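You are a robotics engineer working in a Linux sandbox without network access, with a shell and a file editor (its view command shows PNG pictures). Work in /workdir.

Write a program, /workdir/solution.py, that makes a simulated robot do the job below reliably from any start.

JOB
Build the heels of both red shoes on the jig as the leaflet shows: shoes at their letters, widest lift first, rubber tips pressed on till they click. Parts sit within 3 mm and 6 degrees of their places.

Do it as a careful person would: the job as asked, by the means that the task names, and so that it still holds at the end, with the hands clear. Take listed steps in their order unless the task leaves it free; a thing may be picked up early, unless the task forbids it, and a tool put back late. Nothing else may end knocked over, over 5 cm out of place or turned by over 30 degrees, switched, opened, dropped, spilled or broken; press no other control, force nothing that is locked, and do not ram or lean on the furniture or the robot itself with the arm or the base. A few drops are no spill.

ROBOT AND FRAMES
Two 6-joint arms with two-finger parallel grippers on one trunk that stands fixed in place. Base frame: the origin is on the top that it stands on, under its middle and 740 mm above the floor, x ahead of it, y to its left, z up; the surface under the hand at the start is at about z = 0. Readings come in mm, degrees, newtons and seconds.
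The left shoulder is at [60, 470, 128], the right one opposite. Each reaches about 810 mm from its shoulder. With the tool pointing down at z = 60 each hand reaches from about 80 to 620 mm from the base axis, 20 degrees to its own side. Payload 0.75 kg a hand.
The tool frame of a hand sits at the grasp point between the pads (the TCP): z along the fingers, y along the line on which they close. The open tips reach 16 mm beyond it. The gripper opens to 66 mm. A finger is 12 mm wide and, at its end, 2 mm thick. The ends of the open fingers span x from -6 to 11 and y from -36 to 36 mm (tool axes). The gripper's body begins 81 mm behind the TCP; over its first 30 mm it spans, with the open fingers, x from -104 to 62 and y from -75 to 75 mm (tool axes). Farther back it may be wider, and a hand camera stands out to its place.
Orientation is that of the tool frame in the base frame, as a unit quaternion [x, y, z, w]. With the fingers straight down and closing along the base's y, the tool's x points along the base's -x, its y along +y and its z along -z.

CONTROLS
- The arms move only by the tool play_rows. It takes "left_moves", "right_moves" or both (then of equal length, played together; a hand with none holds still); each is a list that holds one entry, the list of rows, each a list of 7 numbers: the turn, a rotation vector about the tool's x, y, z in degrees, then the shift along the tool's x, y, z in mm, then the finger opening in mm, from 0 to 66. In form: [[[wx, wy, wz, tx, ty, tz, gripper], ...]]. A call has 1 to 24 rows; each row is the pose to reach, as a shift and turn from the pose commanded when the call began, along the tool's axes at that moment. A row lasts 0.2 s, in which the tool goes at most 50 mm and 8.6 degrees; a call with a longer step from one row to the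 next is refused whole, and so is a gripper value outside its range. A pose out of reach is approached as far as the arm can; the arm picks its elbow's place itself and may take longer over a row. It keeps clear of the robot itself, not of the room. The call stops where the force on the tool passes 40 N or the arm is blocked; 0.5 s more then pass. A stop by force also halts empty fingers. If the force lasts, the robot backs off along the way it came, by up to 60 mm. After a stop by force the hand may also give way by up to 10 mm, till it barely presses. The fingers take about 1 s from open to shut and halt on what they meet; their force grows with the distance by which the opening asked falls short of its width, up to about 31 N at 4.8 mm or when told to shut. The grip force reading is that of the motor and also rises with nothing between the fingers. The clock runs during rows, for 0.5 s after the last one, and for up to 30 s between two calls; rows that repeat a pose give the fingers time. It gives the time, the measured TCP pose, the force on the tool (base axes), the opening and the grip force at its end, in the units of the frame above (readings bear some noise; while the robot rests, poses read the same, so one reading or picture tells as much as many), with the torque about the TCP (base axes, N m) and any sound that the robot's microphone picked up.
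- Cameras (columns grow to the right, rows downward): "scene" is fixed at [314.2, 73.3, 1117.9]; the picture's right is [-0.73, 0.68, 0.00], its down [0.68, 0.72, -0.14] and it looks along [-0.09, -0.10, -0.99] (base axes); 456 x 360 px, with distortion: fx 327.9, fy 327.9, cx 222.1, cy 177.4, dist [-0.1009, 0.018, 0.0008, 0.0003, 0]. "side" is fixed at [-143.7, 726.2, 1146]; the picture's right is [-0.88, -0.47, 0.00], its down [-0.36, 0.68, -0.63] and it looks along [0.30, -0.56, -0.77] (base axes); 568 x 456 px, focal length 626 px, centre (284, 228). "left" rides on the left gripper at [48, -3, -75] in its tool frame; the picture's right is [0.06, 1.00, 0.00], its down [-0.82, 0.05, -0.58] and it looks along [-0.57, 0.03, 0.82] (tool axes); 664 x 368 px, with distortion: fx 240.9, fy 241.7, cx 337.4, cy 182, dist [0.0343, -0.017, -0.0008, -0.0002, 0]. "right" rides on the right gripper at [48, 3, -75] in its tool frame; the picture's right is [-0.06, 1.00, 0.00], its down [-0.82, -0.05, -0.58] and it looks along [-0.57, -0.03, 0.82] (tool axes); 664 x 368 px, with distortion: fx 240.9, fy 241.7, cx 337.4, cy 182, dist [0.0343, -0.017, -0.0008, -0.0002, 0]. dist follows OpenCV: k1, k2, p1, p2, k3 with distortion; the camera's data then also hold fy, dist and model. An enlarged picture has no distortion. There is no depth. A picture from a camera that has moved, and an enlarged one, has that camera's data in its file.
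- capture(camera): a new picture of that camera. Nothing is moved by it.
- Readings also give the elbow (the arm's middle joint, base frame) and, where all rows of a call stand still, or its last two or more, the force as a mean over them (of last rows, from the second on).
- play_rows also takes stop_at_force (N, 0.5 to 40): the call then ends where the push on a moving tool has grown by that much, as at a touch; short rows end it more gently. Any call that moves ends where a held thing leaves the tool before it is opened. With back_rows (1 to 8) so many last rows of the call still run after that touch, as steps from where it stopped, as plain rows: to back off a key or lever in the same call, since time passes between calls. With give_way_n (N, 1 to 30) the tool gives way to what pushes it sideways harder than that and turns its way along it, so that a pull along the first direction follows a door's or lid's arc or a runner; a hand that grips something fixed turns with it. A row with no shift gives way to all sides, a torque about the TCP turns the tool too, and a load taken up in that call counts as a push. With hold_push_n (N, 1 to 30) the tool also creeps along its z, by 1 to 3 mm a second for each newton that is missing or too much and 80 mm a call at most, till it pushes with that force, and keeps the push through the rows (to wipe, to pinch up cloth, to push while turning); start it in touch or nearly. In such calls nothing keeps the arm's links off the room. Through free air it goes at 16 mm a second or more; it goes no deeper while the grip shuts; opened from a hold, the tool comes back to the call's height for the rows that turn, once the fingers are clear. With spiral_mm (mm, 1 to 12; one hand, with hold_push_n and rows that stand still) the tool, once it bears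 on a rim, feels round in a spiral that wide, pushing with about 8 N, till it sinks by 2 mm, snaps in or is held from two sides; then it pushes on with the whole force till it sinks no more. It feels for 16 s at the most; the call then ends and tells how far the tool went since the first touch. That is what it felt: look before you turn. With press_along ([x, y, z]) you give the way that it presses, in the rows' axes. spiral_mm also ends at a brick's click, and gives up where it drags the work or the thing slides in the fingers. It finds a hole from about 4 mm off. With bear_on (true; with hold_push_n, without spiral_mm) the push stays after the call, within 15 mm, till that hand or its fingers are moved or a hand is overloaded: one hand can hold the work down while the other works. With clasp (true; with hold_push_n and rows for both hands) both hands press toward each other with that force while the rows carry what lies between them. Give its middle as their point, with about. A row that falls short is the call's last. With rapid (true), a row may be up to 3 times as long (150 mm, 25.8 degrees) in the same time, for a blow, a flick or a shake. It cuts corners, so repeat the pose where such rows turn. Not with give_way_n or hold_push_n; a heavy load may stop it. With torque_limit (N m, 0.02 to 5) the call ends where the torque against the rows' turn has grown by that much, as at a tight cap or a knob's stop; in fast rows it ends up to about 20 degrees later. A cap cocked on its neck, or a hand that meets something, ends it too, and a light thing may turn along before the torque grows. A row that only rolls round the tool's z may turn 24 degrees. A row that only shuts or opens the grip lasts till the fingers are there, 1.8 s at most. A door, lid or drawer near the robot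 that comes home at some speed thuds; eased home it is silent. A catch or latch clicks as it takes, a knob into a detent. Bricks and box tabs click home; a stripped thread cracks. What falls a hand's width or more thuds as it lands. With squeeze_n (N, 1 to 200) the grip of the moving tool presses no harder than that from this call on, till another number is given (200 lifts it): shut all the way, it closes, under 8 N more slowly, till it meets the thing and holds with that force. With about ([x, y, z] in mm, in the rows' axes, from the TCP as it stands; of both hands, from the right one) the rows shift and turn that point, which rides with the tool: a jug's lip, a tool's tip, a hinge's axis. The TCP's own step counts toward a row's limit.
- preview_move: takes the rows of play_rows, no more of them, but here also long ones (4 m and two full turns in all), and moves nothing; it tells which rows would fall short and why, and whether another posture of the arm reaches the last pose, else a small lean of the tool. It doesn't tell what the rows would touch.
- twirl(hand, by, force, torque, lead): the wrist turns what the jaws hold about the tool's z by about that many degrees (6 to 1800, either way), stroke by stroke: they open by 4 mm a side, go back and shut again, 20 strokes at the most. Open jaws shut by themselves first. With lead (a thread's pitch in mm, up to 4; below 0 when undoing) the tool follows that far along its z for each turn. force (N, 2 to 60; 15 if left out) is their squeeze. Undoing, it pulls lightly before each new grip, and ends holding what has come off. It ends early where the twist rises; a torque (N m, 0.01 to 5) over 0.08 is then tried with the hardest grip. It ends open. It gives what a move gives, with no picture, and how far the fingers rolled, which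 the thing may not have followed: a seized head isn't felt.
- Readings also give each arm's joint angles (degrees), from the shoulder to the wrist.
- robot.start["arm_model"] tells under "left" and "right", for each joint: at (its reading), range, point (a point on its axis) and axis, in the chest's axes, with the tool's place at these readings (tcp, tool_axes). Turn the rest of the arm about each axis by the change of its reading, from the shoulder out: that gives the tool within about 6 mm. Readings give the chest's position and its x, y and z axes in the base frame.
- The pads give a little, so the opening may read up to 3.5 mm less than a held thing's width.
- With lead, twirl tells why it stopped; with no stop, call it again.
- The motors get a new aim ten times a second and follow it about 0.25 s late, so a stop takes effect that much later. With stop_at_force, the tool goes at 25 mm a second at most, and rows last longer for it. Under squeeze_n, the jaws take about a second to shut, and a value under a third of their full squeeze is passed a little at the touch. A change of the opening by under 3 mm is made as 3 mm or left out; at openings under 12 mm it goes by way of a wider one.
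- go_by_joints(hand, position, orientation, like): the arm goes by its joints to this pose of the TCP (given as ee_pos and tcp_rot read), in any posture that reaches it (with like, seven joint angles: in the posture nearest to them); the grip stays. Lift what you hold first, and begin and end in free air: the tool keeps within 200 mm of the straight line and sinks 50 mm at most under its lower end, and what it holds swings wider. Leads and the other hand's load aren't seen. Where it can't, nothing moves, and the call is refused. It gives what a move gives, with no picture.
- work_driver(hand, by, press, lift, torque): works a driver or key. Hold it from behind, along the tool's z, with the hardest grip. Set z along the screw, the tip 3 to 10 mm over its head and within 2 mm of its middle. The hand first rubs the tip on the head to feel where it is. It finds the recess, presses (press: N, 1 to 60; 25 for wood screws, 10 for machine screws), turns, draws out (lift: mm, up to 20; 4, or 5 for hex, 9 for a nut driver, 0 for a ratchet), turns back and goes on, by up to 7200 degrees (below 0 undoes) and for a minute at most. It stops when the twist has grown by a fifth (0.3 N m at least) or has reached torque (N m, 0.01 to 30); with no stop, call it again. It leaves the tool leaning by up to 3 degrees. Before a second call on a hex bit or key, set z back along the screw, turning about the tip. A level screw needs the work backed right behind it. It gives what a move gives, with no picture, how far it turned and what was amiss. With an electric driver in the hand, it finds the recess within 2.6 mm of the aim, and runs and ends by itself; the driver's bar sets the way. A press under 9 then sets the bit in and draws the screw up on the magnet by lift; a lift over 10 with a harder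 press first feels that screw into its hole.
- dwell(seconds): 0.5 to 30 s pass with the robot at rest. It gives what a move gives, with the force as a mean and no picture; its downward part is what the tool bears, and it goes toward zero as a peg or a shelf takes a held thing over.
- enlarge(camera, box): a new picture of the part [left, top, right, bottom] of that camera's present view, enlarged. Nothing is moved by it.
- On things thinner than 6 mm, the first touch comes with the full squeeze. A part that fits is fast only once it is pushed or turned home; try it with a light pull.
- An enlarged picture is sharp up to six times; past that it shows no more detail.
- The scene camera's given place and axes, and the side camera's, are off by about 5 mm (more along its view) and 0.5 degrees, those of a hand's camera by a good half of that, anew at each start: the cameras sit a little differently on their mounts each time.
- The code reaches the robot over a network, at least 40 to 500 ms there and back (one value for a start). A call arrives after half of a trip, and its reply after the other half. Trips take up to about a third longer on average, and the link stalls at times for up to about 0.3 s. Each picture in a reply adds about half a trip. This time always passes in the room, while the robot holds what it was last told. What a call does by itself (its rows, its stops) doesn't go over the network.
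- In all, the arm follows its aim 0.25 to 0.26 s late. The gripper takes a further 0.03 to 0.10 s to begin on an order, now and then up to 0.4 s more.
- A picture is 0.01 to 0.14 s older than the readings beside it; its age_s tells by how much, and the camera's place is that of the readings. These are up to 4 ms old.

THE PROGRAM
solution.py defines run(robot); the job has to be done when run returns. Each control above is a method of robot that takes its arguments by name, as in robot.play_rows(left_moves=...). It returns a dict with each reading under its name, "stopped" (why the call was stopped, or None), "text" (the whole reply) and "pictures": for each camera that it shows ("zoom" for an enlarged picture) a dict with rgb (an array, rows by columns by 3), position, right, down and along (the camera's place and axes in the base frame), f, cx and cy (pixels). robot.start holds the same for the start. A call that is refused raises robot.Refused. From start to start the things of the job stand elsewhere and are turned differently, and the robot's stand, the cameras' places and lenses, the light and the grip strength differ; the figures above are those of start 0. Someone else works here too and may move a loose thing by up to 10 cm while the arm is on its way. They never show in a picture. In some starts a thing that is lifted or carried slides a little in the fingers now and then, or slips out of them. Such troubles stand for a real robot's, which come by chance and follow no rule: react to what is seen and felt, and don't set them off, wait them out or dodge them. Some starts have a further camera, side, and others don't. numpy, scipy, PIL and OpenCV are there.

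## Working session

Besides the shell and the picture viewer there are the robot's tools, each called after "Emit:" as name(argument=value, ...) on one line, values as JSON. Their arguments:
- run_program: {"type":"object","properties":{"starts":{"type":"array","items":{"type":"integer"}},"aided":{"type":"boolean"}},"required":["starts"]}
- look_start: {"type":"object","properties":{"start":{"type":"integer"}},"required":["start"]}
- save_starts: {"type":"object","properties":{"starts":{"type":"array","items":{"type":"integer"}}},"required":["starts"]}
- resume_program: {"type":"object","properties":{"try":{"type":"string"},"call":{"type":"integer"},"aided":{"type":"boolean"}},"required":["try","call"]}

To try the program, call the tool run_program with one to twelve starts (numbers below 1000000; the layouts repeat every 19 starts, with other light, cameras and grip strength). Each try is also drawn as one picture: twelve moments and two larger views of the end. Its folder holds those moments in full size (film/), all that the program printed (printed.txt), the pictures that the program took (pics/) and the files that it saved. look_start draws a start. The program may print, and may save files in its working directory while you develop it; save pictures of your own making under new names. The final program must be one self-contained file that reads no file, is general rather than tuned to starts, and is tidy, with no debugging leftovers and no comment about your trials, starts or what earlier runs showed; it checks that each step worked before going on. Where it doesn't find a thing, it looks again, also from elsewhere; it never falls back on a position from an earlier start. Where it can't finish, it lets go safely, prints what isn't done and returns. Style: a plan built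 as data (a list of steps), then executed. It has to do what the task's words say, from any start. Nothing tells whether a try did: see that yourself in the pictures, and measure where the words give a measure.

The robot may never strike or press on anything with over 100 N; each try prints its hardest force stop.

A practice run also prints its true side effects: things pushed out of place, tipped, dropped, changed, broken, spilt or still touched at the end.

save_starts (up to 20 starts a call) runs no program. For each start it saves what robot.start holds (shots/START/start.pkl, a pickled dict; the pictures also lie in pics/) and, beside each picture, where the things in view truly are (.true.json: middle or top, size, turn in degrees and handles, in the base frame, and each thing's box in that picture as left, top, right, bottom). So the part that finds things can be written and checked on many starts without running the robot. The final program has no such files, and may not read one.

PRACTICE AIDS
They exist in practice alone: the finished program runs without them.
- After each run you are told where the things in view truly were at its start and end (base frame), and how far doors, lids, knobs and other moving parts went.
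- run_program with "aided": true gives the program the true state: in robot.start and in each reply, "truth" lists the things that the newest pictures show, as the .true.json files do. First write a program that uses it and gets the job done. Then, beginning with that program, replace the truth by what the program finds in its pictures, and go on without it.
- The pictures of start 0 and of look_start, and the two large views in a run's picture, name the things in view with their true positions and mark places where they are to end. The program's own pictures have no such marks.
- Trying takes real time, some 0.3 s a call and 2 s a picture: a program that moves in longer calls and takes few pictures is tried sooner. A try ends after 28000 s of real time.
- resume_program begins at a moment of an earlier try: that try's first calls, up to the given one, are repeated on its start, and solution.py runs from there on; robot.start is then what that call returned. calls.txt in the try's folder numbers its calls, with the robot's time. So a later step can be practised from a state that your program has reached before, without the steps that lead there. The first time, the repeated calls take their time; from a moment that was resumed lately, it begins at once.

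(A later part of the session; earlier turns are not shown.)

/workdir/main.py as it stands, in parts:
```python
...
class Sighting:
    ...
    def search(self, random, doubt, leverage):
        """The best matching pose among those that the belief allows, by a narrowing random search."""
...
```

View /workdir/tmp/a.png

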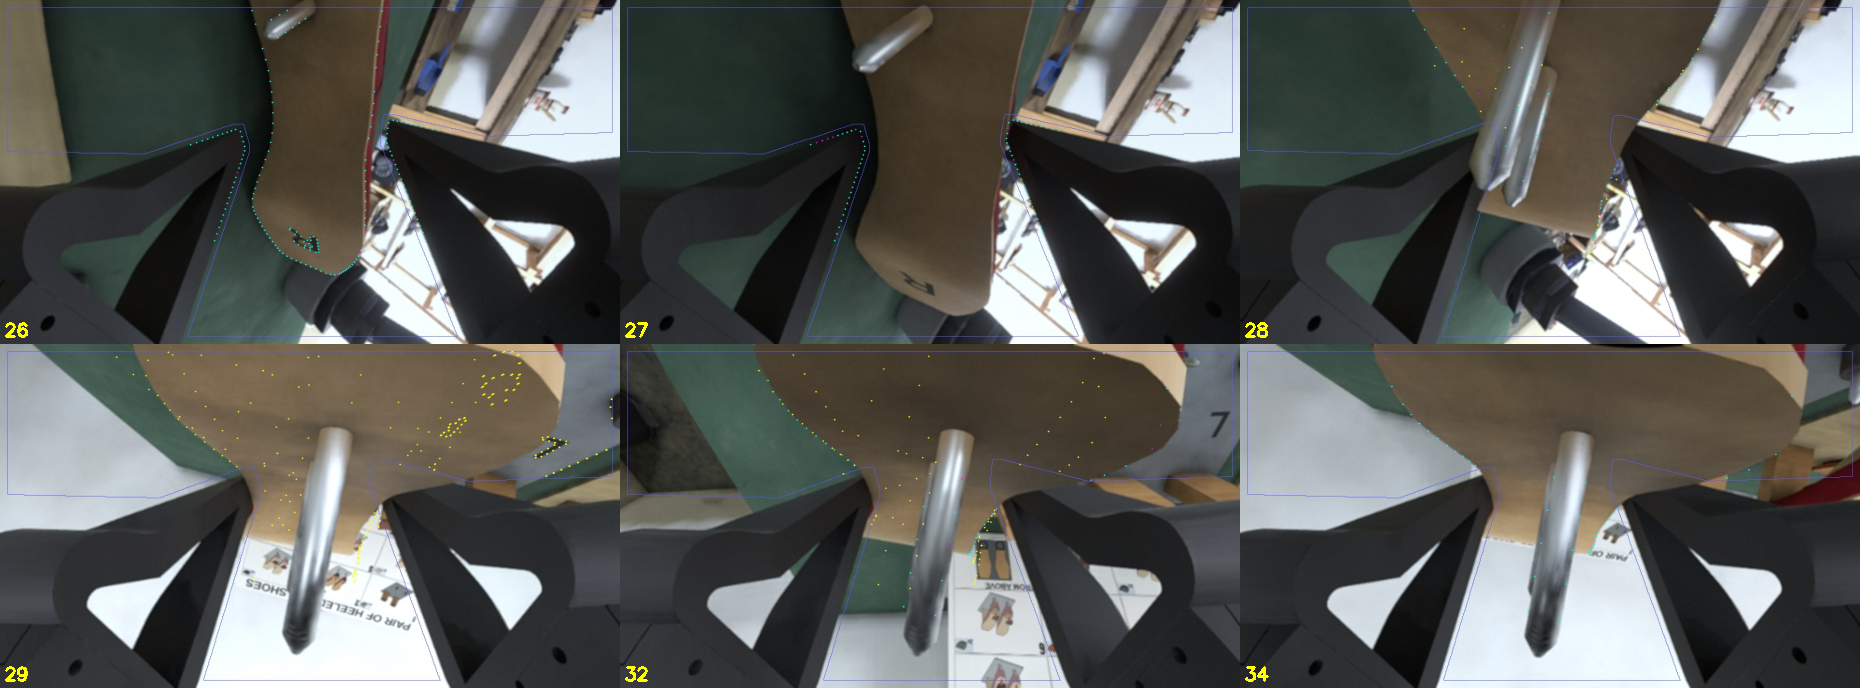

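```bash
cd /workdir && cat > t92.py <<'E'
import glob,re,sys
sq=lambda s: re.sub(r'\[ +','[',re.sub(r' +',' ',s))
for d in sorted(glob.glob('runs/0[2-4]*')):
    try: L=open(d+'/trace.txt').read().split('\n')
    except: continue
    for i,l in enumerate(L):
        if l.startswith(' == grasp [58.') and abs(float(l.rstrip(']').split()[-1]))>10:
            out=[]; last=''; w=''; adv=''
            for k in range(i+1,min(i+80,len(L))):
                x=L[k]
                if x.startswith(('STEP','SETBACK')): out.append(x[:40]); break
                m=re.search(r'shoe n.* in (room|\w+ board|jig) (\[.*?\] ypr\[.*?\])',x)
                if m and not out: last=m[2]
                if 'advance' in x and not adv: adv=x[11:]
                if x.startswith('  play') and adv and not w and ' w 6' not in x: w=x[x.index(' F'):]
                m=re.search(r'shoe n.* in hand (\[.*?\] ypr\[.*?\])',x)
                if m: out.append(m[1])
            print(sq(f"{d[5:]} {l[9:]} | {last} |{adv}|{w}\n      {out[0] if out else ''} -> {' '.join(out[-2:])}"))
E
python t92.py
```

```text
021_start21 [58. 3.6 6.2] ypr[2.5 -11.7 -12.3] | [145.6 -272.7 37.9] ypr[119.1 1.9 68.2] | 0.2 miss [-0. 0.1 0.3]| F [2.4 0.4 6.5] w 54.1 
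 [-58.6 -3.9 4.8] ypr[0.3 11.4 11.8] -> [-58.4 -3.8 5.6] ypr[0.2 12.1 11.5] SETBACK the right shoe does not sit on t
023_start59 [58. 3.6 6.2] ypr[2.5 -11.7 -12.3] | [144.9 -271.2 38. ] ypr[119.7 1.9 68.2] | -0.0 miss [0.8 -0.6 -0.9]| F [3.2 0.6 9.1] w 54.1 
 [-58.8 -3.3 6.9] ypr[-0.3 12.1 11.3] -> [-58.8 -3.2 7.8] ypr[-0.4 12.9 10.6] SETBACK the right shoe does not sit on t
023_start74 [58. 3.6 8.3] ypr[3.8 -11.4 -18.4] | [150.2 -270.8 39.6] ypr[117.3 2.3 68.4] | -0.7 miss [0.4 -0.8 -1.3]| F [1.2 -0.2 8.5] w 56.4 
 [-56.4 -4. 4.1] ypr[0.1 12. 17.3] -> [-55.7 -3.5 6.7] ypr[-0.4 14.5 16.6] STEP set the left shoe on the jig call 7
026_start1 [58. 3.6 10.4] ypr[-4.9 -10.9 24.5] | [81.1 -146.2 32.4] ypr[-61.3 -1.1 -77.8] | 14.0 miss [9.7 6.9 7.7]|
 SETBACK the fingers do not get around th -> SETBACK the fingers do not get around th
026_start1 [58. 3.6 10.4] ypr[4.9 10.9 24.5] | [79.5 -147. 32.8] ypr[-61.5 -1.3 -78.6] | 12.6 miss [11.3 1.8 6. ]|
 SETBACK the fingers do not get around th -> SETBACK the fingers do not get around th
026_start1 [58. 3.6 10.4] ypr[-4.9 -10.9 24.5] | [81.2 -144.6 32.8] ypr[-61.8 -0.8 -77.6] | 13.3 miss [9.2 6.7 7.2]|
 SETBACK the fingers do not get around th -> SETBACK the fingers do not get around th
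026_start1 [58. 3.6 10.4] ypr[175.1 10.9 -24.5] | [80.9 -144.9 33.2] ypr[-61.9 -1. -77.9] | 10.9 miss [7.3 4.6 6.9]|
 SETBACK the fingers do not get around th -> SETBACK the fingers do not get around th
026_start1 [58. 3.6 10.4] ypr[-0. 0. 24.] | [81.2 -144.8 32.3] ypr[-61.5 -1.2 -77.9] | 12.1 miss [9.5 4.4 6.3]|
 SETBACK the fingers do not get around th -> SETBACK the fingers do not get around th
026_start1 [58. 3.6 10.4] ypr[180. 0. -24.] | [80.2 -144.6 33.5] ypr[-61.4 -1. -77.9] | 12.5 miss [10.6 3.4 6.4]|
 SETBACK the fingers do not get around th -> SETBACK the fingers do not get around th
026_start8 [58. -3.6 8.3] ypr[-3.8 -11.4 18.4] | [143.7 266.8 40.2] ypr[-120.8 2.7 -68.2] | -0.2 miss [-0.2 0.5 0.2]| F [1.6 0.9 6. ] w 56.6 
 [-58.8 3. 5.1] ypr[0.4 12.5 -17.5] -> [-57.2 1.9 10.3] ypr[1.6 17.7 -15.8] STEP put the brown lift on the right sho
028_start4 [58. 3.6 8.3] ypr[3.8 -11.4 -18.4] | [150.7 -267.4 37.5] ypr[120.2 2.5 68.4] | 0.6 miss [1. 0.1 -0.2]| F [3.2 1.6 8.4] w 56.7 
 [-55.5 -2.4 8.8] ypr[-1.2 18.6 14.5] -> [-54.1 -1.7 12.3] ypr[-1.9 22.2 13.1] STEP set the left shoe on the jig call 9
028_start8 [58. -3.6 6.2] ypr[-2.5 -11.7 12.3] | [120.3 161.4 38.5] ypr[92.3 2.4 -68.2] | -0.3 miss [-0. -0.3 -0.8]| F [-0.3 1.5 5.7] w 54.0 
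 [-58.6 3.3 6.1] ypr[0.3 12.3 -11.7] -> [-58.3 3. 7.2] ypr[0.6 13.3 -11.5] [-58.2 2.9 7.6] ypr[0.7 13.6 -11.3]
029_start112 [58. 3.6 10.4] ypr[4.9 -10.9 -24.5] | [145.6 -269.7 40.5] ypr[120.1 4.8 65. ] | 0.6 miss [-1.1 -0.7 2.2]| F [4.4 -0.4 18.4] w 57.3 
 [-53.4 -0.2 12.5] ypr[-3.8 24.2 16.6] -> [-51. 0.8 16.9] ypr[-5.1 29.2 14.6] STEP set the left shoe on the jig call 8
029_start116 [58. 3.6 6.2] ypr[2.5 -11.7 -12.3] | [147.5 -272.2 37.8] ypr[120.2 1.8 68.2] | 0.3 miss [1. -0.3 -0.7]| F [1.1 -0.4 5. ] w 54.1 
 [-56.8 -3.7 5.9] ypr[0.1 12.3 11.3] -> [-57.2 -3.6 7.3] ypr[0.1 13.4 10.7] SETBACK the right shoe does not sit on t
029_start135 [58. 3.6 6.2] ypr[5.3 -23.4 -13.1] | [145.2 -272.6 38. ] ypr[119.4 1.9 68.3] | -0.7 miss [-0.8 -0.4 -0.1]| F [3. -0.7 5.2] w 54.4 
 [-57.3 -3.9 20.2] ypr[-0.1 23.8 11.6] -> [-56.7 -3.5 22. ] ypr[-0.4 25. 8.8] STEP set the left shoe on the jig call 9
029_start93 [58. 3.6 6.2] ypr[2.5 -11.7 -12.3] | [149.5 -268.5 37.2] ypr[120.7 2.3 67.6] | -0.1 miss [0.6 0.4 -1.1]| F [3.9 2. 7. ] w 54.1 
 [-57.8 -4. 5.5] ypr[0.2 11.9 11.2] -> [-57.8 -3.8 6.2] ypr[0.1 12.6 11. ] STEP set the left shoe on the jig call 9
029_start97 [58. 3.6 6.2] ypr[2.5 -11.7 -12.3] | [146.8 -266.4 38.2] ypr[119.4 1.9 68.3] | -1.1 miss [-0.2 -0.7 -1.4]| F [3.5 1.3 6.2] w 54.0 
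 [-55.7 -3. 8. ] ypr[-0.5 12.4 11.7] -> [-57. -3.7 7.7] ypr[-0.1 12.6 10.9] SETBACK the right shoe does not sit on t
036_start302 [58. 3.6 10.4] ypr[4.9 -10.9 -24.5] | [144.8 -280.5 38.4] ypr[119.9 4.4 65.6] | 1.2 miss [-1.6 0. 3.2]| F [5.1 -2. 24.5] w 57.2 
 [-54.6 0.9 21. ] ypr[-3.6 33.9 13.9] -> [-49. 1.7 23.2] ypr[-4.5 38.5 11.7] STEP set the left shoe on the jig call 1
036_start306 [58. 3.6 6.2] ypr[5.3 -23.4 -13.1] | [149.4 -267.3 38.2] ypr[119.9 2.4 67.9] | -0.4 miss [-0.2 -0.4 -0.3]| F [2. -1.4 5.3] w 54.0 
 [-54.8 -4.2 18. ] ypr[0.3 24. 11.4] -> [-54.2 -3.9 19.7] ypr[-0.2 25.4 10.4] STEP set the left shoe on the jig call 1
037_start325 [58. 3.6 6.2] ypr[2.5 -11.7 -12.3] | [146.3 -268.1 38. ] ypr[119.1 2. 68.2] | -1.6 miss [-0.7 -0.7 -1.7]| F [3.6 1.5 6.4] w 54.4 
 [-59.4 -4.1 8.9] ypr[-0.1 11.9 11.8] -> [-59.1 -3.5 10.4] ypr[-0.5 13.4 10.9] SETBACK the right shoe does not sit on t
038_start344 [58. 3.6 10.4] ypr[4.9 -10.9 -24.5] | [144.5 -266. 40.2] ypr[119.4 4.1 65.5] | 0.7 miss [-1.3 1. 1.9]| F [4.5 1.9 16.1] w 57.7 
 [-55.7 -0.8 13.2] ypr[-3.1 25.4 17.5] -> [-54.9 -0.4 17.6] ypr[-3.8 29.7 16.1] SETBACK the right shoe does not sit on t
038_start359 [58. 3.6 8.3] ypr[3.8 -11.4 -18.4] | [147.2 -268.3 38.4] ypr[120.1 2.4 68.4] | 0.4 miss [0.8 -0.6 -0. ]| F [2. 0. 6.5] w 57.0 
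 [-57.5 -4.1 3. ] ypr[0. 11.7 17.7] -> [-56.1 -3. 7.9] ypr[-0.9 16.8 15.8] STEP set the left shoe on the jig call 1
040_start363 [58. 3.6 6.2] ypr[2.5 -11.7 -12.3] | [148.9 -266. 37.8] ypr[119.2 1.9 68.4] | 0.3 miss [0.2 0.4 0.2]| F [0.8 0.2 5. ] w 54.0 
 [-60. -3.8 5.6] ypr[0.1 11.4 11.9] -> [-60. -3.6 6.7] ypr[-0. 12.3 11.1] SETBACK the right shoe does not sit on t
040_start378 [58. 3.6 10.4] ypr[4.9 -10.9 -24.5] | [152.1 -270.5 34.6] ypr[120. 2.8 68.5] | 0.1 miss [-0.9 -0.9 1.2]| F [5.3 0.6 15.3] w 58.2 
 [-46. 0.5 25.8] ypr[-5.9 40. 12.6] -> [-46. 0.5 25.8] ypr[-5.9 40. 12.6] SETBACK the jig was not where it had bee
```

```bash
cd /workdir && wc -l src/*.py && cat src/f_job.py
```

```text
  136 src/a_geometry.py
  240 src/b_shapes.py
  116 src/c_belief.py
  300 src/d_vision.py
  234 src/e_arm.py
  702 src/f_job.py
 1728 total
# ---------------------------------------------------------------- keeping track of the things

TRAVEL_HEIGHT = 200.0
# How far things may be nudged between two pictures.
NUDGE, FLAT_NUDGE = spread(5, 7, 6, 6), spread(0, 3, 6, 0)
# The play that a shoe has on its spindle or peg.
SEATED = spread(1.5, 1.5, 1.5, 1.5)
# Roll, pitch and height of the middle with which a shoe may stand, lean or lie.
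SHOE_ATTITUDES = [(0, 0, 90), (0, 0, 70), (0, 30, 47), (25, 25, 45), (-25, 25, 45), (30, 0, 60), (-30, 0, 60),
                  (64, 8, 36), (-64, 8, 36), (82, -2, 36), (-82, -2, 36), (180, 0, 50)]


class Scene:
    """The things of the job, and the ways in which the arms look for them."""

    def __init__(self, robot):
        self.belief, self.random = Belief(), np.random.default_rng(1)
        self.arms = {side: Arm(robot, side, self.belief) for side in SIDES}
        self.things, self.hand, self.picture = [], hand_points(), None
        self.jig = self.new_thing("jig", jig_shape(), nudge=FLAT_NUDGE)
        self.boards = {side: self.new_thing(f"{side} board", board_shape(side), nudge=FLAT_NUDGE) for side in SIDES}
        self.shoes, self.parts = {}, {}
        for side, sign in SIDES.items():
            shoe = self.shoes[side] = self.new_thing(f"{side} shoe", shoe_shape(side))
            shoe.middle, shoe.place = SHOE_MIDDLE, (self.jig, pose(*np.multiply(SEAT_ON_JIG, [1, sign, 1])))
            for layer, name in enumerate(PARTS):
                part = self.parts[side, name] = self.new_thing(f"{side} {name}", part_shape(name), landmark=False)
                part.place = shoe, pose(z=layer * LAYER)

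    def new_thing(self, name, shape, landmark=True, nudge=NUDGE):
        self.things.append(self.belief.add(Thing(name, shape, None, landmark, nudge), np.ones(6)))
        return self.things[-1]

    def stand_of(self, side):
        return self.boards[side], pose(*np.multiply(SEAT_ON_BOARD, [1, SIDES[side], 1]))

    # ------------------------------------------------------------ getting about

    def clearance(self, tool, held=None):
        """How much room the open gripper has to spare at this pose; held is the thing that it grips."""
        points = placed(tool, self.hand)
        x, y, z = points.T
        leaflet, trunk = 0.9 * (490 - x) + 0.45 * z, np.hypot(x, y) - 65
        room = np.min([z, leaflet, trunk], axis=0)
        for thing in self.things:
            if thing.found and not isinstance(thing.parent, Arm):
                own = placed(inv(thing.pose), points)
                gap = np.min([(own @ planes[:, :3].T + planes[:, 3]).max(axis=1) for planes in thing.shape.solids], 0)
                room = np.minimum(room, gap + 99 * (thing is held) * (self.hand[:, 2] > -45))
        return (room - np.minimum(0.12 * (FINGER_REACH - self.hand[:, 2]), 8)).min()

    def travel(self, arm, goal, away=None, pace=36.0):
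        """Goes to the goal, by way of the travel height if it is not close by; precisely if away is given."""
        here, via = arm.pose, []
        across, _, turn = offset(here, goal)
        if across > 45 or turn > 25:
            height = TRAVEL_HEIGHT + 60 * (turn > 25 and arm.load in self.shoes.values())
            via = [raised(end, height - end[2, 3]) for end in (here, goal) if end[2, 3] < height - 5]
        if away is None:
            arm.move(*via, goal, pace=pace)
        else:
            arm.approach(goal, away, via, pace)

    def park(self, side):
        self.travel(self.arms[side], hand_pose(290, 330 * SIDES[side], 240))

    # ------------------------------------------------------------ looking

    def look(self, arm, *wanted):
        """Takes a picture and updates the held thing, the wanted things and the landmarks; gives those seen."""
        self.picture = arm.photograph()
        if not arm.load and arm.width > OPEN - 1:
            self.see(arm.fingers)
        seen = []
        for thing in sorted(self.things, key=lambda thing: (thing is not arm.load, not thing.landmark,
                                                            thing not in wanted)):
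            if thing is arm.load or thing in wanted:
                seen += [thing] * self.see(thing, self.leeways(arm, thing))
            elif thing.found and thing.landmark:
                self.see(thing)
        return seen

    @staticmethod
    def leeways(arm, thing):
        """What may have moved, and how far, if a thing does not show where it was; the likeliest comes first."""
        if thing is arm.load:
            return [(thing, SLIDE * size) for size in (0.08, 1, 3)]
        return [(thing, STILL)] + [(arm.flex, 2 * FLEX)] * thing.landmark + [(thing, thing.nudge)]

    def see(self, thing, leeways=None):
        """Fits a thing to the last picture; with leeways it is sought farther and farther off till it fits well."""
        best, support = None, 0
        for widened, (moved, leeway) in enumerate(leeways or [(thing, STILL)]):
            sighting = Sighting(self.picture, thing, self.things, moved, leeway)
            fit = sighting.attempt(self.random, bool(leeways))
            if credible(fit) and (fit.colour > 0 if leeways else beyond_doubt(fit)):
                if not widened or fit.support > max(support + 0.07, 0.68):
                    best, support = (sighting, fit), fit.support
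            if support > 0.85:
                break
        if best:
            Sighting.accept(*best)
        return bool(best)

    def require(self, arm, *wanted):
        seen = self.look(arm, *wanted)
        for thing in wanted:
            if thing not in seen:
                thing.found = thing is arm.load
                raise Setback(f"the {thing.name} is not where it was")

    def spots(self, side, pitch, height, rivals, distance):
        """Poses on a grid, a new one each time, over this side of the table and away from the rivals found."""
        spots = np.mgrid[40:510:pitch, -100:560:pitch, height:height + 1].reshape(3, -1).T * [1, SIDES[side], 1]
        spots = spots + self.jig.pose[:3, 3] * [0, 1, 0] + self.random.uniform(-pitch, pitch, 3) * [0.5, 0.5, 0]
        for rival in rivals:
            if rival.found:
                spots = spots[norm(spots - (rival.pose @ rival.middle)[:3, 3], axis=1) > distance]
        frames = np.tile(np.eye(4), (len(spots), 1, 1))
        frames[:, :3, 3] = spots
        return frames

    def best_scored(self, score, thing, frames, count=3000):
        if not len(frames):
            return frames
        seen = inv(self.picture.camera.pose) @ frames
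        scores = np.concatenate([score(thing.shape, some) for some in np.array_split(seen, 1 + len(seen) // 2000)])
        return frames[np.argsort(-scores)[:min(count, np.count_nonzero(scores > 0.03))]]

    def hunt_part(self, side, part, tipped=6.0):
        """Searches the last picture for a part on the table, the board, the jig or its shoe, tipped by so much."""
        frames, shoe = list(self.spots(side, 6, 12, self.parts.values(), 25)), self.shoes[side]
        if shoe.found:
            slope = np.gradient(SOLE[:, 3], SOLE[:, 0])
            frames += [shoe.pose @ pose(x, y, np.interp(x, SOLE[:, 0], SOLE[:, 3]),
                                        pitch=-np.interp(x, SOLE[:, 0], slope) / DEG)
                       for x in range(30, 200, 6) for y in range(-30, 31, 6)]
            frames += [shoe.pose @ pose(x, y, z, roll=roll) for x in range(-24, 25, 6) for y in range(-18, 19, 6)
                       for z, roll in ((part.place[1][2, 3], 0), (PIN_HEIGHT, 0), (30, 27), (30, -27))]
        frames = self.best_scored(self.picture.blob_score, part, np.array(frames), 600)
        frames = np.concatenate([frames @ pose(yaw=yaw) for yaw in range(0, 360, 24)])
        return self.hunt(part, frames, 3.5, spread(tipped, 10, 4, 6), 30)

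    def hunt_shoe(self, side, shoe):
        """Searches the last picture for a shoe that may stand, lean or lie anywhere on this side."""
        picture, frames = self.picture, []
        leather = cv2.blur(np.maximum(picture.colour("red"), 0.6 * picture.colour("tan")) * picture.free, (15, 15))
        for roll, pitch, height in SHOE_ATTITUDES:
            spots = self.spots(side, 12, height, self.shoes.values(), 40)
            likely = leather[picture.cells(picture.project((inv(picture.camera.pose) @ spots)[:, :3, 3]))]
            spots = spots[np.argsort(-likely)[:min(450, np.count_nonzero(likely > 0.15))]]
            frames += [spots @ pose(0, 0, 0, yaw, pitch, roll) @ inv(SHOE_MIDDLE) for yaw in range(0, 360, 15)]
        frames = self.best_scored(picture.colour_score, shoe, np.concatenate(frames), 8000)
        return self.hunt(shoe, frames, 6, spread(9, 7, 7, 10), 70)

    def hunt(self, thing, frames, slack, deviations, least_edges):
        """Tries the most promising of these poses in the last picture, and takes the best fit."""
        picture, trials, last = self.picture, [], thing.pose
        frames = self.best_scored(lambda shape, seen: picture.score(shape, seen, slack), thing, frames)
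        while len(frames) and len(trials) < 8:
            seed = frames[0]
            frames = frames[(norm(((frames - seed) @ thing.middle)[:, :3, 3], axis=1) > 4 * slack)
                            | ((frames[:, :3, :3] * seed[:3, :3]).sum(axis=(1, 2)) < 2.3)]
            thing.suppose(seed, deviations)
            trials.append((Sighting(picture, thing, self.things).attempt(self.random, True), seed))
        trials = [(fit, seed) for fit, seed in trials if credible(fit) and fit.count > least_edges
                  and fit.support > 0.6 and fit.colour > 0.05 and fit.surprise < 18]
        if trials:
            fit, seed = max(trials, key=lambda trial: merit(trial[0]))
            thing.suppose(seed, deviations)
            Sighting(picture, thing, self.things).accept(fit)
        else:
            thing.suppose(last, deviations)
        return thing.found

    def locate(self, side, thing):
        """Looks for a thing whose place is not known: first where it was last, then from other places."""
        arm, sign = self.arms[side], SIDES[side]
        x, y, _ = (thing.pose @ thing.middle)[:3, 3]
        height = 230 if thing.landmark else TRAVEL_HEIGHT
        views = [(x - 95, y, 0), (x - 10, y, 0), (x - 130, y - 70 * sign, 0), (x - 40, y + 70 * sign, 0)]
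        views += [(x, sign * y, lean) for x, lean in ((200, 0), (330, 0), (330, -25)) for y in (60, 200, 350)]
        for x, y, lean in views:
            if thing.found:
                return
            x, y, yaw = (x, y, 0) + self.random.uniform(-15, 15, 3)
            self.travel(arm, hand_pose(np.clip(x, 110, 380), sign * np.clip(sign * y, 0, 450), height, lean, yaw))
            self.look(arm)
            if (self.hunt_shoe if thing.landmark else self.hunt_part)(side, thing):
                self.confirm(side, thing)
        if not thing.found:
            raise Setback(f"the {thing.name} was not found")

    def confirm(self, side, thing):
        """Takes a second look, from another side, at a thing that a hunt has found."""
        arm, sign = self.arms[side], SIDES[side]
        x, y, _ = (thing.pose @ thing.middle)[:3, 3]
        x, y = np.clip(x - 65, 100, 400), sign * np.clip(sign * y + 35, 0, 480)
        self.travel(arm, hand_pose(x, y, TRAVEL_HEIGHT, yaw=-28 * sign))
        thing.loosen(spread(1, 1, 3, 3))
        thing.found = thing in self.look(arm, thing)

    def locate_plate(self, side, plate, guess):
        """Looks for the jig or a board; unless it is known already, it is sought all around this guess."""
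        arm, sign = self.arms[side], SIDES[side]
        if not plate.found:
            plate.suppose(guess, np.array([0.1, 0.1, 6, 30, 50, 0.5]))
        for back, out in ((100, 0), (70, 80), (130, -50), (40, -30), (160, 60)):
            x, y = guess[0, 3] - back, sign * guess[1, 3] + out
            self.travel(arm, hand_pose(np.clip(x, 150, 380), sign * np.clip(y, 50, 450), 230, lean=3))
            if plate in self.look(arm, plate):
                return
        plate.found = False
        raise Setback(f"the {plate.name} was not found")

    def regain(self, side, plate):
        """Finds the jig, with the shoes on it, or a board anew; a hand that holds something leaves it to the other."""
        if self.arms[side].load:
            self.park(side)
            side = OTHER[side]
        mounted = [shoe for shoe in self.shoes.values() if shoe.parent is plate is self.jig]
        for shoe in mounted:
            shoe.suppose(shoe.place[1], SEATED, plate)
            shoe.found = True
        plate.found = False
        self.locate_plate(side, plate, pose(*plate.pose[:2, 3], yaw=heading(plate.pose)))
        seen = self.look(self.arms[side], *mounted)
        for shoe in mounted:
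            shoe.found = shoe in seen
        self.park(side)

    def calibrate(self, side):
        """Finds how the camera sits on the hand, by the best of several searches for the fingers."""
        arm, trials = self.arms[side], []
        for x in (290, 210, 250):
            self.travel(arm, hand_pose(x + self.random.uniform(-15, 15), 330 * SIDES[side], 240))
            sighting = Sighting(arm.photograph(), arm.fingers, [])
            trials += [(sighting, sighting.attempt(self.random, True)) for _ in range(4)]
        trials = [(sighting, fit) for sighting, fit in trials if credible(fit) and fit.support > 0.75]
        if not trials:
            raise Setback(f"the {arm.fingers.name} were not found")
        Sighting.accept(*max(trials, key=lambda trial: merit(trial[1])))

    def survey(self, side):
        arm, sign, board, shoe = self.arms[side], SIDES[side], self.boards[side], self.shoes[side]
        self.locate_plate(side, self.jig, pose(330, 20))
        self.locate_plate(side, board, self.jig.pose @ pose(20, sign * 280))
        stand = spot(self.stand_of(side))
        self.travel(arm, levelled(stand) @ hand_pose(5, sign * 25, 130))
        shoe.suppose(stand, spread(3, 5, 12, 4))
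        self.look(arm, shoe)
        self.travel(arm, levelled(board.pose) @ hand_pose(-75, sign * 55, 190))
        self.look(arm, board)
        for part in (self.parts[side, name] for name in PARTS):
            if not part.found:
                part.suppose(board.pose @ pose(0, sign * 50), STILL)
                self.hunt_part(side, part, tipped=1.5)
        arm.gauge_friction()


# ---------------------------------------------------------------- the job

# The pull that draws a shoe off its peg.
SHOE_WEIGHT = 6.0
SPINDLE_DEPTH = 24.0
# A held shoe meets the spindle best this far ahead and outward of its seat.
SPINDLE_AIM = (1.3, 1.0)
# How a thing may shift as the fingers close on it, in the tool's axes.
SETTLING = np.array([1.5, 1.0, 2.0, 0.6, 1.5, 0.7])
# How far ahead of the middle between its holes a part is gripped.
PINCH_X = 6.85
< truncated lines 280-378 >
... best is None:
            thing.found = False
            raise Setback(f"the {thing.name} lies where the hand cannot take it")
        self.tried.append(thing.pose @ best)
        return best

    def pick(self, arm, thing, grasp, standoff, widest=OPEN):
        """Takes a thing at the tool pose grasp(), coming along the fingers."""
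        def goal(distance):
            return backed(grasp(), distance) @ inv(arm.fingers.value)

        away = -grasp()[:3, 2]
        arm.grip = OPEN
        self.travel(arm, goal(standoff + 35), away)
        thing.loosen(spread(0.3, 1, 2, 1))
        self.require(arm, thing)
        self.line_up(arm, lambda: goal(standoff), [thing], away, across=1.5, turn=2.5)
        if arm.advance(goal(0), away, extra=4) > 5:
            thing.found = False
            raise Setback(f"the fingers do not get around the {thing.name}")
        self.look(arm, thing)
        thing.hand_to(arm)
        arm.load, self.sources[arm.side] = thing, arm.pose
        arm.set_grip(0)
        thing.loosen(SETTLING)
        self.boards[arm.side].loosen(spread(0, 0.5, 1.5, 0))
        if arm.width > widest:
            arm.let_go()
            arm.set_grip(OPEN)
            raise Setback(f"the fingers closed on more than the {thing.name}")

    def set_down(self, arm, place, hover, rest, pace, leeway):
        """Threads the held thing on from hover above its place, and lets it go at rest() above it."""
        thing, base = arm.load, place[0]

        def goal(height):
            return raised(spot(place), height) @ inv(thing.value)

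        def verify(height):
            self.require(arm, thing)
            across, above, _ = misfit(thing, place)
            if across > leeway or above > height + (5 if thing.landmark else 3):
                arm.rise(max(hover - above, 0) + 10)
                raise Setback(f"the {thing.name} did not go on")

        wanted = [thing] if thing.landmark else [thing, base]
        self.travel(arm, goal(hover + 15), UP, pace)
        self.require(arm, *wanted)
        self.line_up(arm, lambda: goal(hover), wanted, pace=pace)
        threaded = max(hover - 15, rest())
        arm.advance(goal(threaded), extra=2)
        verify(threaded)
        if threaded > rest() + 1:
            arm.advance(goal(rest()), extra=6)
            if thing.landmark:
                verify(rest() + 3)
        arm.let_go(base)
        arm.set_grip(OPEN)
        arm.rise(hover + 30 - max(rest(), 0))

    # ------------------------------------------------------------ the shoes

    def first_with_room(self, side, places):
        """The first of these places at which the hand that holds the shoe has room, else the roomiest."""
        arm, shoe = self.arms[side], self.shoes[side]
        return max(places, key=lambda place: min(self.room_for(arm, spot(place) @ inv(shoe.value), UP, shoe), -2))

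    def seats(self, side):
        """Where a shoe that is held by its waist can go: the jig, or else its stand to be taken anew."""
        return [self.shoes[side].place, self.stand_of(side)]

    def landings(self, side, up):
        """Where a shoe that is held by sole and instep can go, so that its waist comes within reach.

        It can be laid on the free table. With its outer side up that does not suffice: then it has
        to be stood beside its peg.
        """
        sign, (board, stand) = SIDES[side], self.stand_of(side)
        standing = stand @ pose(*TOE, yaw=-12 * sign, pitch=-3) @ inv(pose(*TOE))
        lying = pose(*np.multiply(LANDING, [1, sign, 1]), 90 * up - 30 * sign, 4, 68 * up) @ inv(SHOE_MIDDLE)
        return [(board, standing)] * int(up == sign) + [(None, lying)]

    def take_shoe(self, side):
        """Takes a shoe by its waist or, if it lies on its side among other things, by sole and instep."""
        arm, shoe = self.arms[side], self.shoes[side]
        up = np.sign(shoe.pose[2, 1])
        landings = self.landings(side, up)
        if norm(((shoe.pose - spot(landings[-1])) @ SHOE_MIDDLE)[:3, 3]) < 70:
            landings.pop()
        if tilt(shoe.pose) > 48 and landings:
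            grasp = self.choose_grasp(arm, shoe, instep_grasps(side, up), landings)
            self.pick(arm, shoe, lambda: shoe.pose @ grasp, 50)
        else:
            grasp = self.choose_grasp(arm, shoe, waist_grasps(side), self.seats(side))
            self.pick(arm, shoe, lambda: shoe.pose @ grasp, 32)
        arm.rise(70, SHOE_WEIGHT)
        self.boards[side].loosen(spread(0, 1.5, 4, 0))
        arm.flex.loosen(FLEX)

    def lay_out(self, side):
        arm, shoe = self.arms[side], self.shoes[side]
        landing = spot(self.first_with_room(side, self.landings(side, -np.sign(shoe.value[2, 1]))))
        self.travel(arm, raised(landing, 35) @ inv(shoe.value), UP, 20)
        self.look(arm)
        arm.advance(landing @ inv(shoe.value), extra=3)
        arm.let_go()
        arm.set_grip(OPEN)
        arm.move(backed(arm.pose, 70))
        shoe.found = False

    def on_jig(self, side):
        across, above, turn = misfit(self.shoes[side])
        return self.shoes[side].found and across < 4 and abs(above) < 3.5 and turn < 2.5

    def mount_shoe(self, side):
        arm, shoe = self.arms[side], self.shoes[side]
        if not arm.load:
            if shoe.parent is self.jig and shoe.found and not self.on_jig(side):
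                self.regain(side, self.jig)
            self.locate(side, shoe)
            if self.on_jig(side):
                return
            self.take_shoe(side)
        if abs(shoe.value[1, 1]) < 0.6:
            self.lay_out(side)
            raise Setback(f"the {shoe.name} has yet to be taken by its waist")
        self.require(arm, shoe)
        base, own = self.first_with_room(side, self.seats(side))
        self.travel(arm, base.pose @ own @ pose(-95, 110 * SIDES[side], 60) @ inv(shoe.value), UP, 20)
        if base not in self.look(arm, base):
            self.regain(side, base)
            raise Setback(f"the {base.name} was not where it had been")
        arm.move(raised(base.pose @ own, 55) @ inv(shoe.value), pace=20)
        aim = own @ pose(*np.multiply(SPINDLE_AIM, [1, SIDES[side]]))
        self.set_down(arm, (base, aim), SPINDLE_DEPTH + 7, lambda: -1, 20, 6)
        shoe.suppose(own, SEATED, base)

    def check_shoe(self, side):
        """Looks at the shoe from above and, if that leaves doubt, from the side."""
        arm, shoe = self.arms[side], self.shoes[side]
        for aside in (20, 70):
            self.travel(arm, levelled(shoe.pose) @ hand_pose(-15, aside * SIDES[side], 85, lean=5))
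            shoe.found = shoe in self.look(arm, shoe)
            if self.on_jig(side):
                return
        raise Setback(f"the {shoe.name} does not sit on the jig")

    # ------------------------------------------------------------ the lifts and tips

    def on_pins(self, side, name):
        part = self.parts[side, name]
        across, above, turn = misfit(part)
        widest, highest = (TIP_LEEWAY, PERCH + 1.5) if name == TIP else (2.5, 6)
        return part.found and across < widest and -4 < above < highest and turn < 10

    def on_block(self, side, name):
        own = inv(self.boards[side].pose) @ self.parts[side, name].pose
        across = norm((BLOCKS * [1, SIDES[side], 1] - own[:3, 3])[:, :2], axis=1).min()
        return across < 11 and tilt(own) < 4 and abs(heading(own)) < 15

    def easy_lean(self, side):
        """The fingers lean where that spares the arm a stretch over the heel."""
        over_heel = self.shoes[side].pose @ hand_pose(10, 0, 50)
        return 20 * (self.arms[side].angles_for(over_heel)[2] < LEAST_BEND)

    def take_part(self, side, name):
        """Takes a part from its block, off the pins, or from wherever else it has come to lie."""
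        arm, part, lean = self.arms[side], self.parts[side, name], self.easy_lean(side)
        widest = OPEN
        if self.on_block(side, name):
            grasp = pinch(0 if name == TIP else -2.5, lean)
        elif norm((part.pose - spot(part.place))[:3, 3]) < 40:
            grasp, widest = self.choose_grasp(arm, part, perched_grasps(lean), [part.place]), 2 * PARTS[name][2] + 1.9
        else:
            grasp = self.choose_grasp(arm, part, loose_grasps(lean), [part.place])
        self.pick(arm, part, lambda: (levelled(part.pose) if tilt(part.pose) < 4 else part.pose) @ grasp, 17, widest)
        arm.rise(35)

    def add_part(self, side, name):
        arm, shoe, part = self.arms[side], self.shoes[side], self.parts[side, name]
        seat = part.place[1]
        if not arm.load:
            self.locate(side, part)
            if self.on_pins(side, name) and part not in self.refused:
                return
            self.refused.discard(part)
            self.take_part(side, name)
        self.require(arm, part)

        def rest():
            """The height at which the fingertips still clear the layer below."""
            tips = np.array([(x, sign * arm.width / 2, FINGER_REACH) for x in FINGERTIP for sign in (1, -1)])
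            return max(name == TIP, -placed(inv(part.value), tips)[:, 2].min()) + 0.5

        hover = PIN_HEIGHT + 5 - seat[2, 3]
        if name == TIP:
            self.set_down(arm, part.place, hover, rest, 36, TIP_LEEWAY)
            part.suppose(raised(seat, PERCH), spread(1.5, 1.5, 0.8, 0.8), shoe)
        else:
            self.set_down(arm, (shoe, seat @ pose(*next(self.aims[part]))), hover, rest, 36, 3.5)
            part.suppose(seat, spread(0.4, 1, 0.4, 0.4), shoe)

    def check_part(self, side, name):
        """Looks at the heel from above and, if that leaves doubt, from the side."""
        arm, shoe, part = self.arms[side], self.shoes[side], self.parts[side, name]
        for aside in (0, 45):
            view = spot(part.place) @ pose(y=aside * SIDES[side]) @ pinch(38, self.easy_lean(side))
            if norm((arm.pose - view)[:3, 3]) > 30:
                self.travel(arm, view)
            self.require(arm, shoe)
            part.found = self.see(part, self.leeways(arm, part))
            if self.on_pins(side, name):
                return
        raise Setback(f"the {part.name} does not sit on the pins")

    def press_tip(self, side):
        arm, shoe, tip = self.arms[side], self.shoes[side], self.parts[side, TIP]

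        def goal(height):
            return shoe.pose @ pose(z=misfit(tip)[1] + height) @ tip.place[1] @ PRESS_POINT @ inv(arm.fingers.value)

        def clicked():
            return "snap" in arm.sounds or "click" in arm.sounds

        if tip in self.clicked and self.on_pins(side, TIP):
            return
        self.clicked.discard(tip)
        if tip in self.refused or not self.on_pins(side, TIP):
            self.add_part(side, TIP)
            self.check_part(side, TIP)
        arm.set_grip(0)
        self.line_up(arm, lambda: goal(6), [])
        arm.sounds = ""
        self.refused.add(tip)
        try:
            arm.advance(goal(-1.5))
            arm.push(PRESS_FORCES, lambda: clicked() or arm.force[2] > 31)
        finally:
            if clicked():
                self.clicked.add(tip)
                self.refused.discard(tip)
            shoe.loosen(spread(1, 1, 0.5, 0.3))
            tip.suppose(raised(tip.place[1], PERCH * (not clicked())), spread(1, 1, 0.6, 1), shoe)
        arm.rise(40)
        arm.set_grip(OPEN)

    def check_tip(self, side):
        tip = self.parts[side, TIP]
        self.check_part(side, TIP)
        if tip not in self.clicked:
            raise Setback(f"the {tip.name} has not clicked home")

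    # ------------------------------------------------------------ after a setback

    def back_off(self, side):
        """Frees the hand, and trusts the arm's calibration a little less."""
        arm = self.arms[side]
        arm.flex.loosen(FLEX)
        if not arm.load:
            if arm.pose[2, 3] < TRAVEL_HEIGHT - 20:
                arm.move(backed(arm.pose, 35))
            arm.set_grip(OPEN)

    def put_back(self, side):
        """Puts what the hand holds back where it was taken."""
        arm = self.arms[side]
        self.travel(arm, raised(self.sources[side], 40), UP, 20)
        arm.advance(self.sources[side])
        arm.let_go().found = False
        arm.set_grip(OPEN)

    def recover(self, side):
        """Gets ready for another attempt; a shoe that has gone out of sight may have moved with the jig."""
        arm, shoe = self.arms[side], self.shoes[side]
        if arm.load and not any(arm.load in self.look(arm) for _ in range(2)):
            self.put_back(side)
        self.back_off(side)
        if shoe.parent is self.jig and not (shoe.found and self.jig.found):
            self.regain(side, self.jig)

    def give_up(self, side):
        if self.arms[side].load:
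            self.put_back(side)
        self.back_off(side)
        self.park(side)


Step = namedtuple("Step", "text action check subject")

PLAN = ([Step(f"clear the {side} hand", Job.park, None, (side,)) for side in SIDES]
        + [Step(f"calibrate the {side} camera", Job.calibrate, None, (side,)) for side in SIDES]
        + [Step(f"find the things on the {side}", Job.survey, None, (side,)) for side in reversed(SIDES)]
        + [Step(f"set the {side} shoe on the jig", Job.mount_shoe, Job.check_shoe, (side,)) for side in SIDES]
        + [Step(f"put the {name} on the {side} shoe", Job.add_part, Job.check_part, (side, name))
           for name in PARTS if name != TIP for side in SIDES]
        + [step for side in SIDES for step in (
            Step(f"put the {TIP} on the {side} shoe", Job.add_part, Job.check_part, (side, TIP)),
            Step(f"press the {side} tip home", Job.press_tip, Job.check_tip, (side,)))]
        + [Step(f"make sure of the {side} shoe", Job.mount_shoe, Job.check_shoe, (side,)) for side in reversed(SIDES)]
        + [Step(f"clear the {side} hand", Job.park, None, (side,)) for side in SIDES])
ATTEMPTS = 12


def carry_out(job, step):
    """Works at a step till its check passes; gives None, or what kept it from being done."""
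    side, trouble = step.subject[0], None
    for _ in range(ATTEMPTS):
        try:
            if abs(job.arms[OTHER[side]].pose[1, 3]) < 250:
                job.park(OTHER[side])
            if trouble:
                job.recover(side)
            step.action(job, *step.subject)
            if step.check:
                step.check(job, *step.subject)
            return None
        except Setback as setback:
            trouble = setback
            print(f"Setback at '{step.text}': {setback}")
    return trouble


def run(robot):
    job = Job(robot)
    for number, step in enumerate(PLAN):
        trouble = carry_out(job, step)
        if trouble:
            print("Stopped:", trouble)
            print("Not done:", "; ".join(later.text for later in PLAN[number:] if later.check))
            for side in SIDES:
                carry_out(job, Step("let go", Job.give_up, None, (side,)))
            return
    print("Both heels are built.")
```

```bash
cd /workdir && sed -n 276,385p src/f_job.py
```

```text
PRESS_POINT = hand_pose(4.0, 0, TREAD + FINGER_REACH)
PRESS_FORCES = range(13, 35, 3)
# The least clearance accepted; it is counted beyond a margin of up to 8 mm.
TIGHTEST = -6.0
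# The middle of a shoe that lies on the free table behind the left board.
LANDING = (100.0, 215.0, 28.0)
# The point of a shoe that rests on the post of its stand.
TOE = (168.0, 0.0, 6.0)


def waist_grasps(side):
    """Tool poses that take a shoe by its waist from the side of the sole, each with its awkwardness."""
    return [(abs(roll) / 8 + abs(lean - 12) / 12 + about / 60,
             pose(58, -3.6 * SIDES[side], 2 + 0.35 * abs(roll), roll=roll) @ hand_pose(0, 0, 0, lean) @ pose(yaw=about))
            for roll in range(-24, 25, 6) for lean in range(-36, 49, 12) for about in (0, 180)]


def instep_grasps(side, up):
    """Tool poses that take a shoe by sole and instep; up is the sign of its y axis that points upward."""
    instep = pose(85.5, -3.0 * SIDES[side], -6, pitch=-31)
    return [(roll / 12 + abs(lean) / 12 + about / 180,
             instep @ pose(z=0.2 * roll, roll=up * (roll - 90)) @ hand_pose(0, 0, 6, lean) @ pose(yaw=about))
            for roll in range(0, 31, 6) for lean in range(-24, 25, 12) for about in (0, 180)]


def pinch(height, lean, x=PINCH_X):
    """The tool's pose with the fingertips this high on a part, and their middle at x."""
    corner = FINGERTIP[int(lean >= 0)]
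    at_corner = hand_pose(x + np.mean(FINGERTIP) - corner, 0, height - abs(lean) / 25, lean)
    return at_corner @ pose(-corner, 0, -FINGER_REACH)


def perched_grasps(easy_lean):
    """Tool poses that take a part off the pins, each with its awkwardness."""
    return [(abs(lean - easy_lean) / 15, pinch(2.5, lean)) for lean in (0, 20, 35)]


def loose_grasps(easy_lean):
    """Tool poses that take a part lying loose, across or lengthwise, each with its awkwardness."""
    return [(abs(lean - easy_lean) / 15 + abs(aside) / 4 + abs(about) / 45,
             pose(-1.6 if about % 180 else PINCH_X, yaw=about) @ pinch(0.7, lean, aside))
            for lean in (-20, 0, 20, 35, 46) for aside in (-7, 0, 7) for about in (0, 90, -90, 180)]


def spot(place):
    """Where in the room a place is that is given as a thing, or None, and a pose on that."""
    base, own = place
    return base.pose @ own if base else own


def misfit(thing, place=None):
    """How far a thing is from its place: across, in height, and in degrees."""
    return offset(thing.pose, spot(place or thing.place))


class Job(Scene):
    """The handling of shoes and parts."""

    def __init__(self, robot):
        super().__init__(robot)
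        self.clicked, self.refused, self.sources, self.tried = set(), set(), {}, []
        self.aims = {part: cycle(AIMS) for part in self.parts.values()}

    def line_up(self, arm, goal, wanted, away=UP, across=0.9, turn=1.5, pace=36.0):
        """Brings the tool to goal(), looking and correcting till it is there."""
        for attempt in range(6):
            self.travel(arm, goal(), away, pace)
            self.require(arm, *wanted)
            miss = offset(arm.pose, goal(), away)
            if miss[0] < across + 0.2 * attempt and abs(miss[1]) < 4 and miss[2] < turn + 0.3 * attempt:
                return
        raise Setback(f"the {arm.side} hand does not come to its place")

    def room_for(self, arm, tool, away, held):
        """The least clearance on the way in to this tool pose from the side away; none if out of reach."""
        poses = [pose(*distance * away) @ tool for distance in (0, 25, 50)]
        room = min(self.clearance(each, held) for each in poses)
        return room if room > TIGHTEST and all(arm.posture(each)[1] < 1 for each in poses[::2]) else -np.inf

    def choose_grasp(self, arm, thing, grasps, places):
        """The least awkward of these grasps, given those tried before and the room here and at one of the places."""
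        def crowding(tool, away):
            return 0.6 * max(0, 2 - self.room_for(arm, tool, away, thing))

        least, best = np.inf, None
        for awkward, grasp in sorted(grasps, key=lambda choice: choice[0]):
            tool = thing.pose @ grasp
            awkward += sum(4 / (1 + (norm(log(inv(tool) @ earlier)) / 8) ** 2) for earlier in self.tried)
            if awkward < least:
                awkward += crowding(tool, -tool[:3, 2]) + max(0, arm.angles_for(tool)[2] - FOLDED) / 2
            if awkward < least:
                awkward += min(crowding(spot(place) @ grasp, UP) + 2 * rank for rank, place in enumerate(places))
            if awkward < least:
                least, best = awkward, grasp
        if best is None:
            thing.found = False
            raise Setback(f"the {thing.name} lies where the hand cannot take it")
        self.tried.append(thing.pose @ best)
        return best

    def pick(self, arm, thing, grasp, standoff, widest=OPEN):
        """Takes a thing at the tool pose grasp(), coming along the fingers."""
        def goal(distance):
            return backed(grasp(), distance) @ inv(arm.fingers.value)

        away = -grasp()[:3, 2]
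        arm.grip = OPEN
        self.travel(arm, goal(standoff + 35), away)
        thing.loosen(spread(0.3, 1, 2, 1))
        self.require(arm, thing)
```

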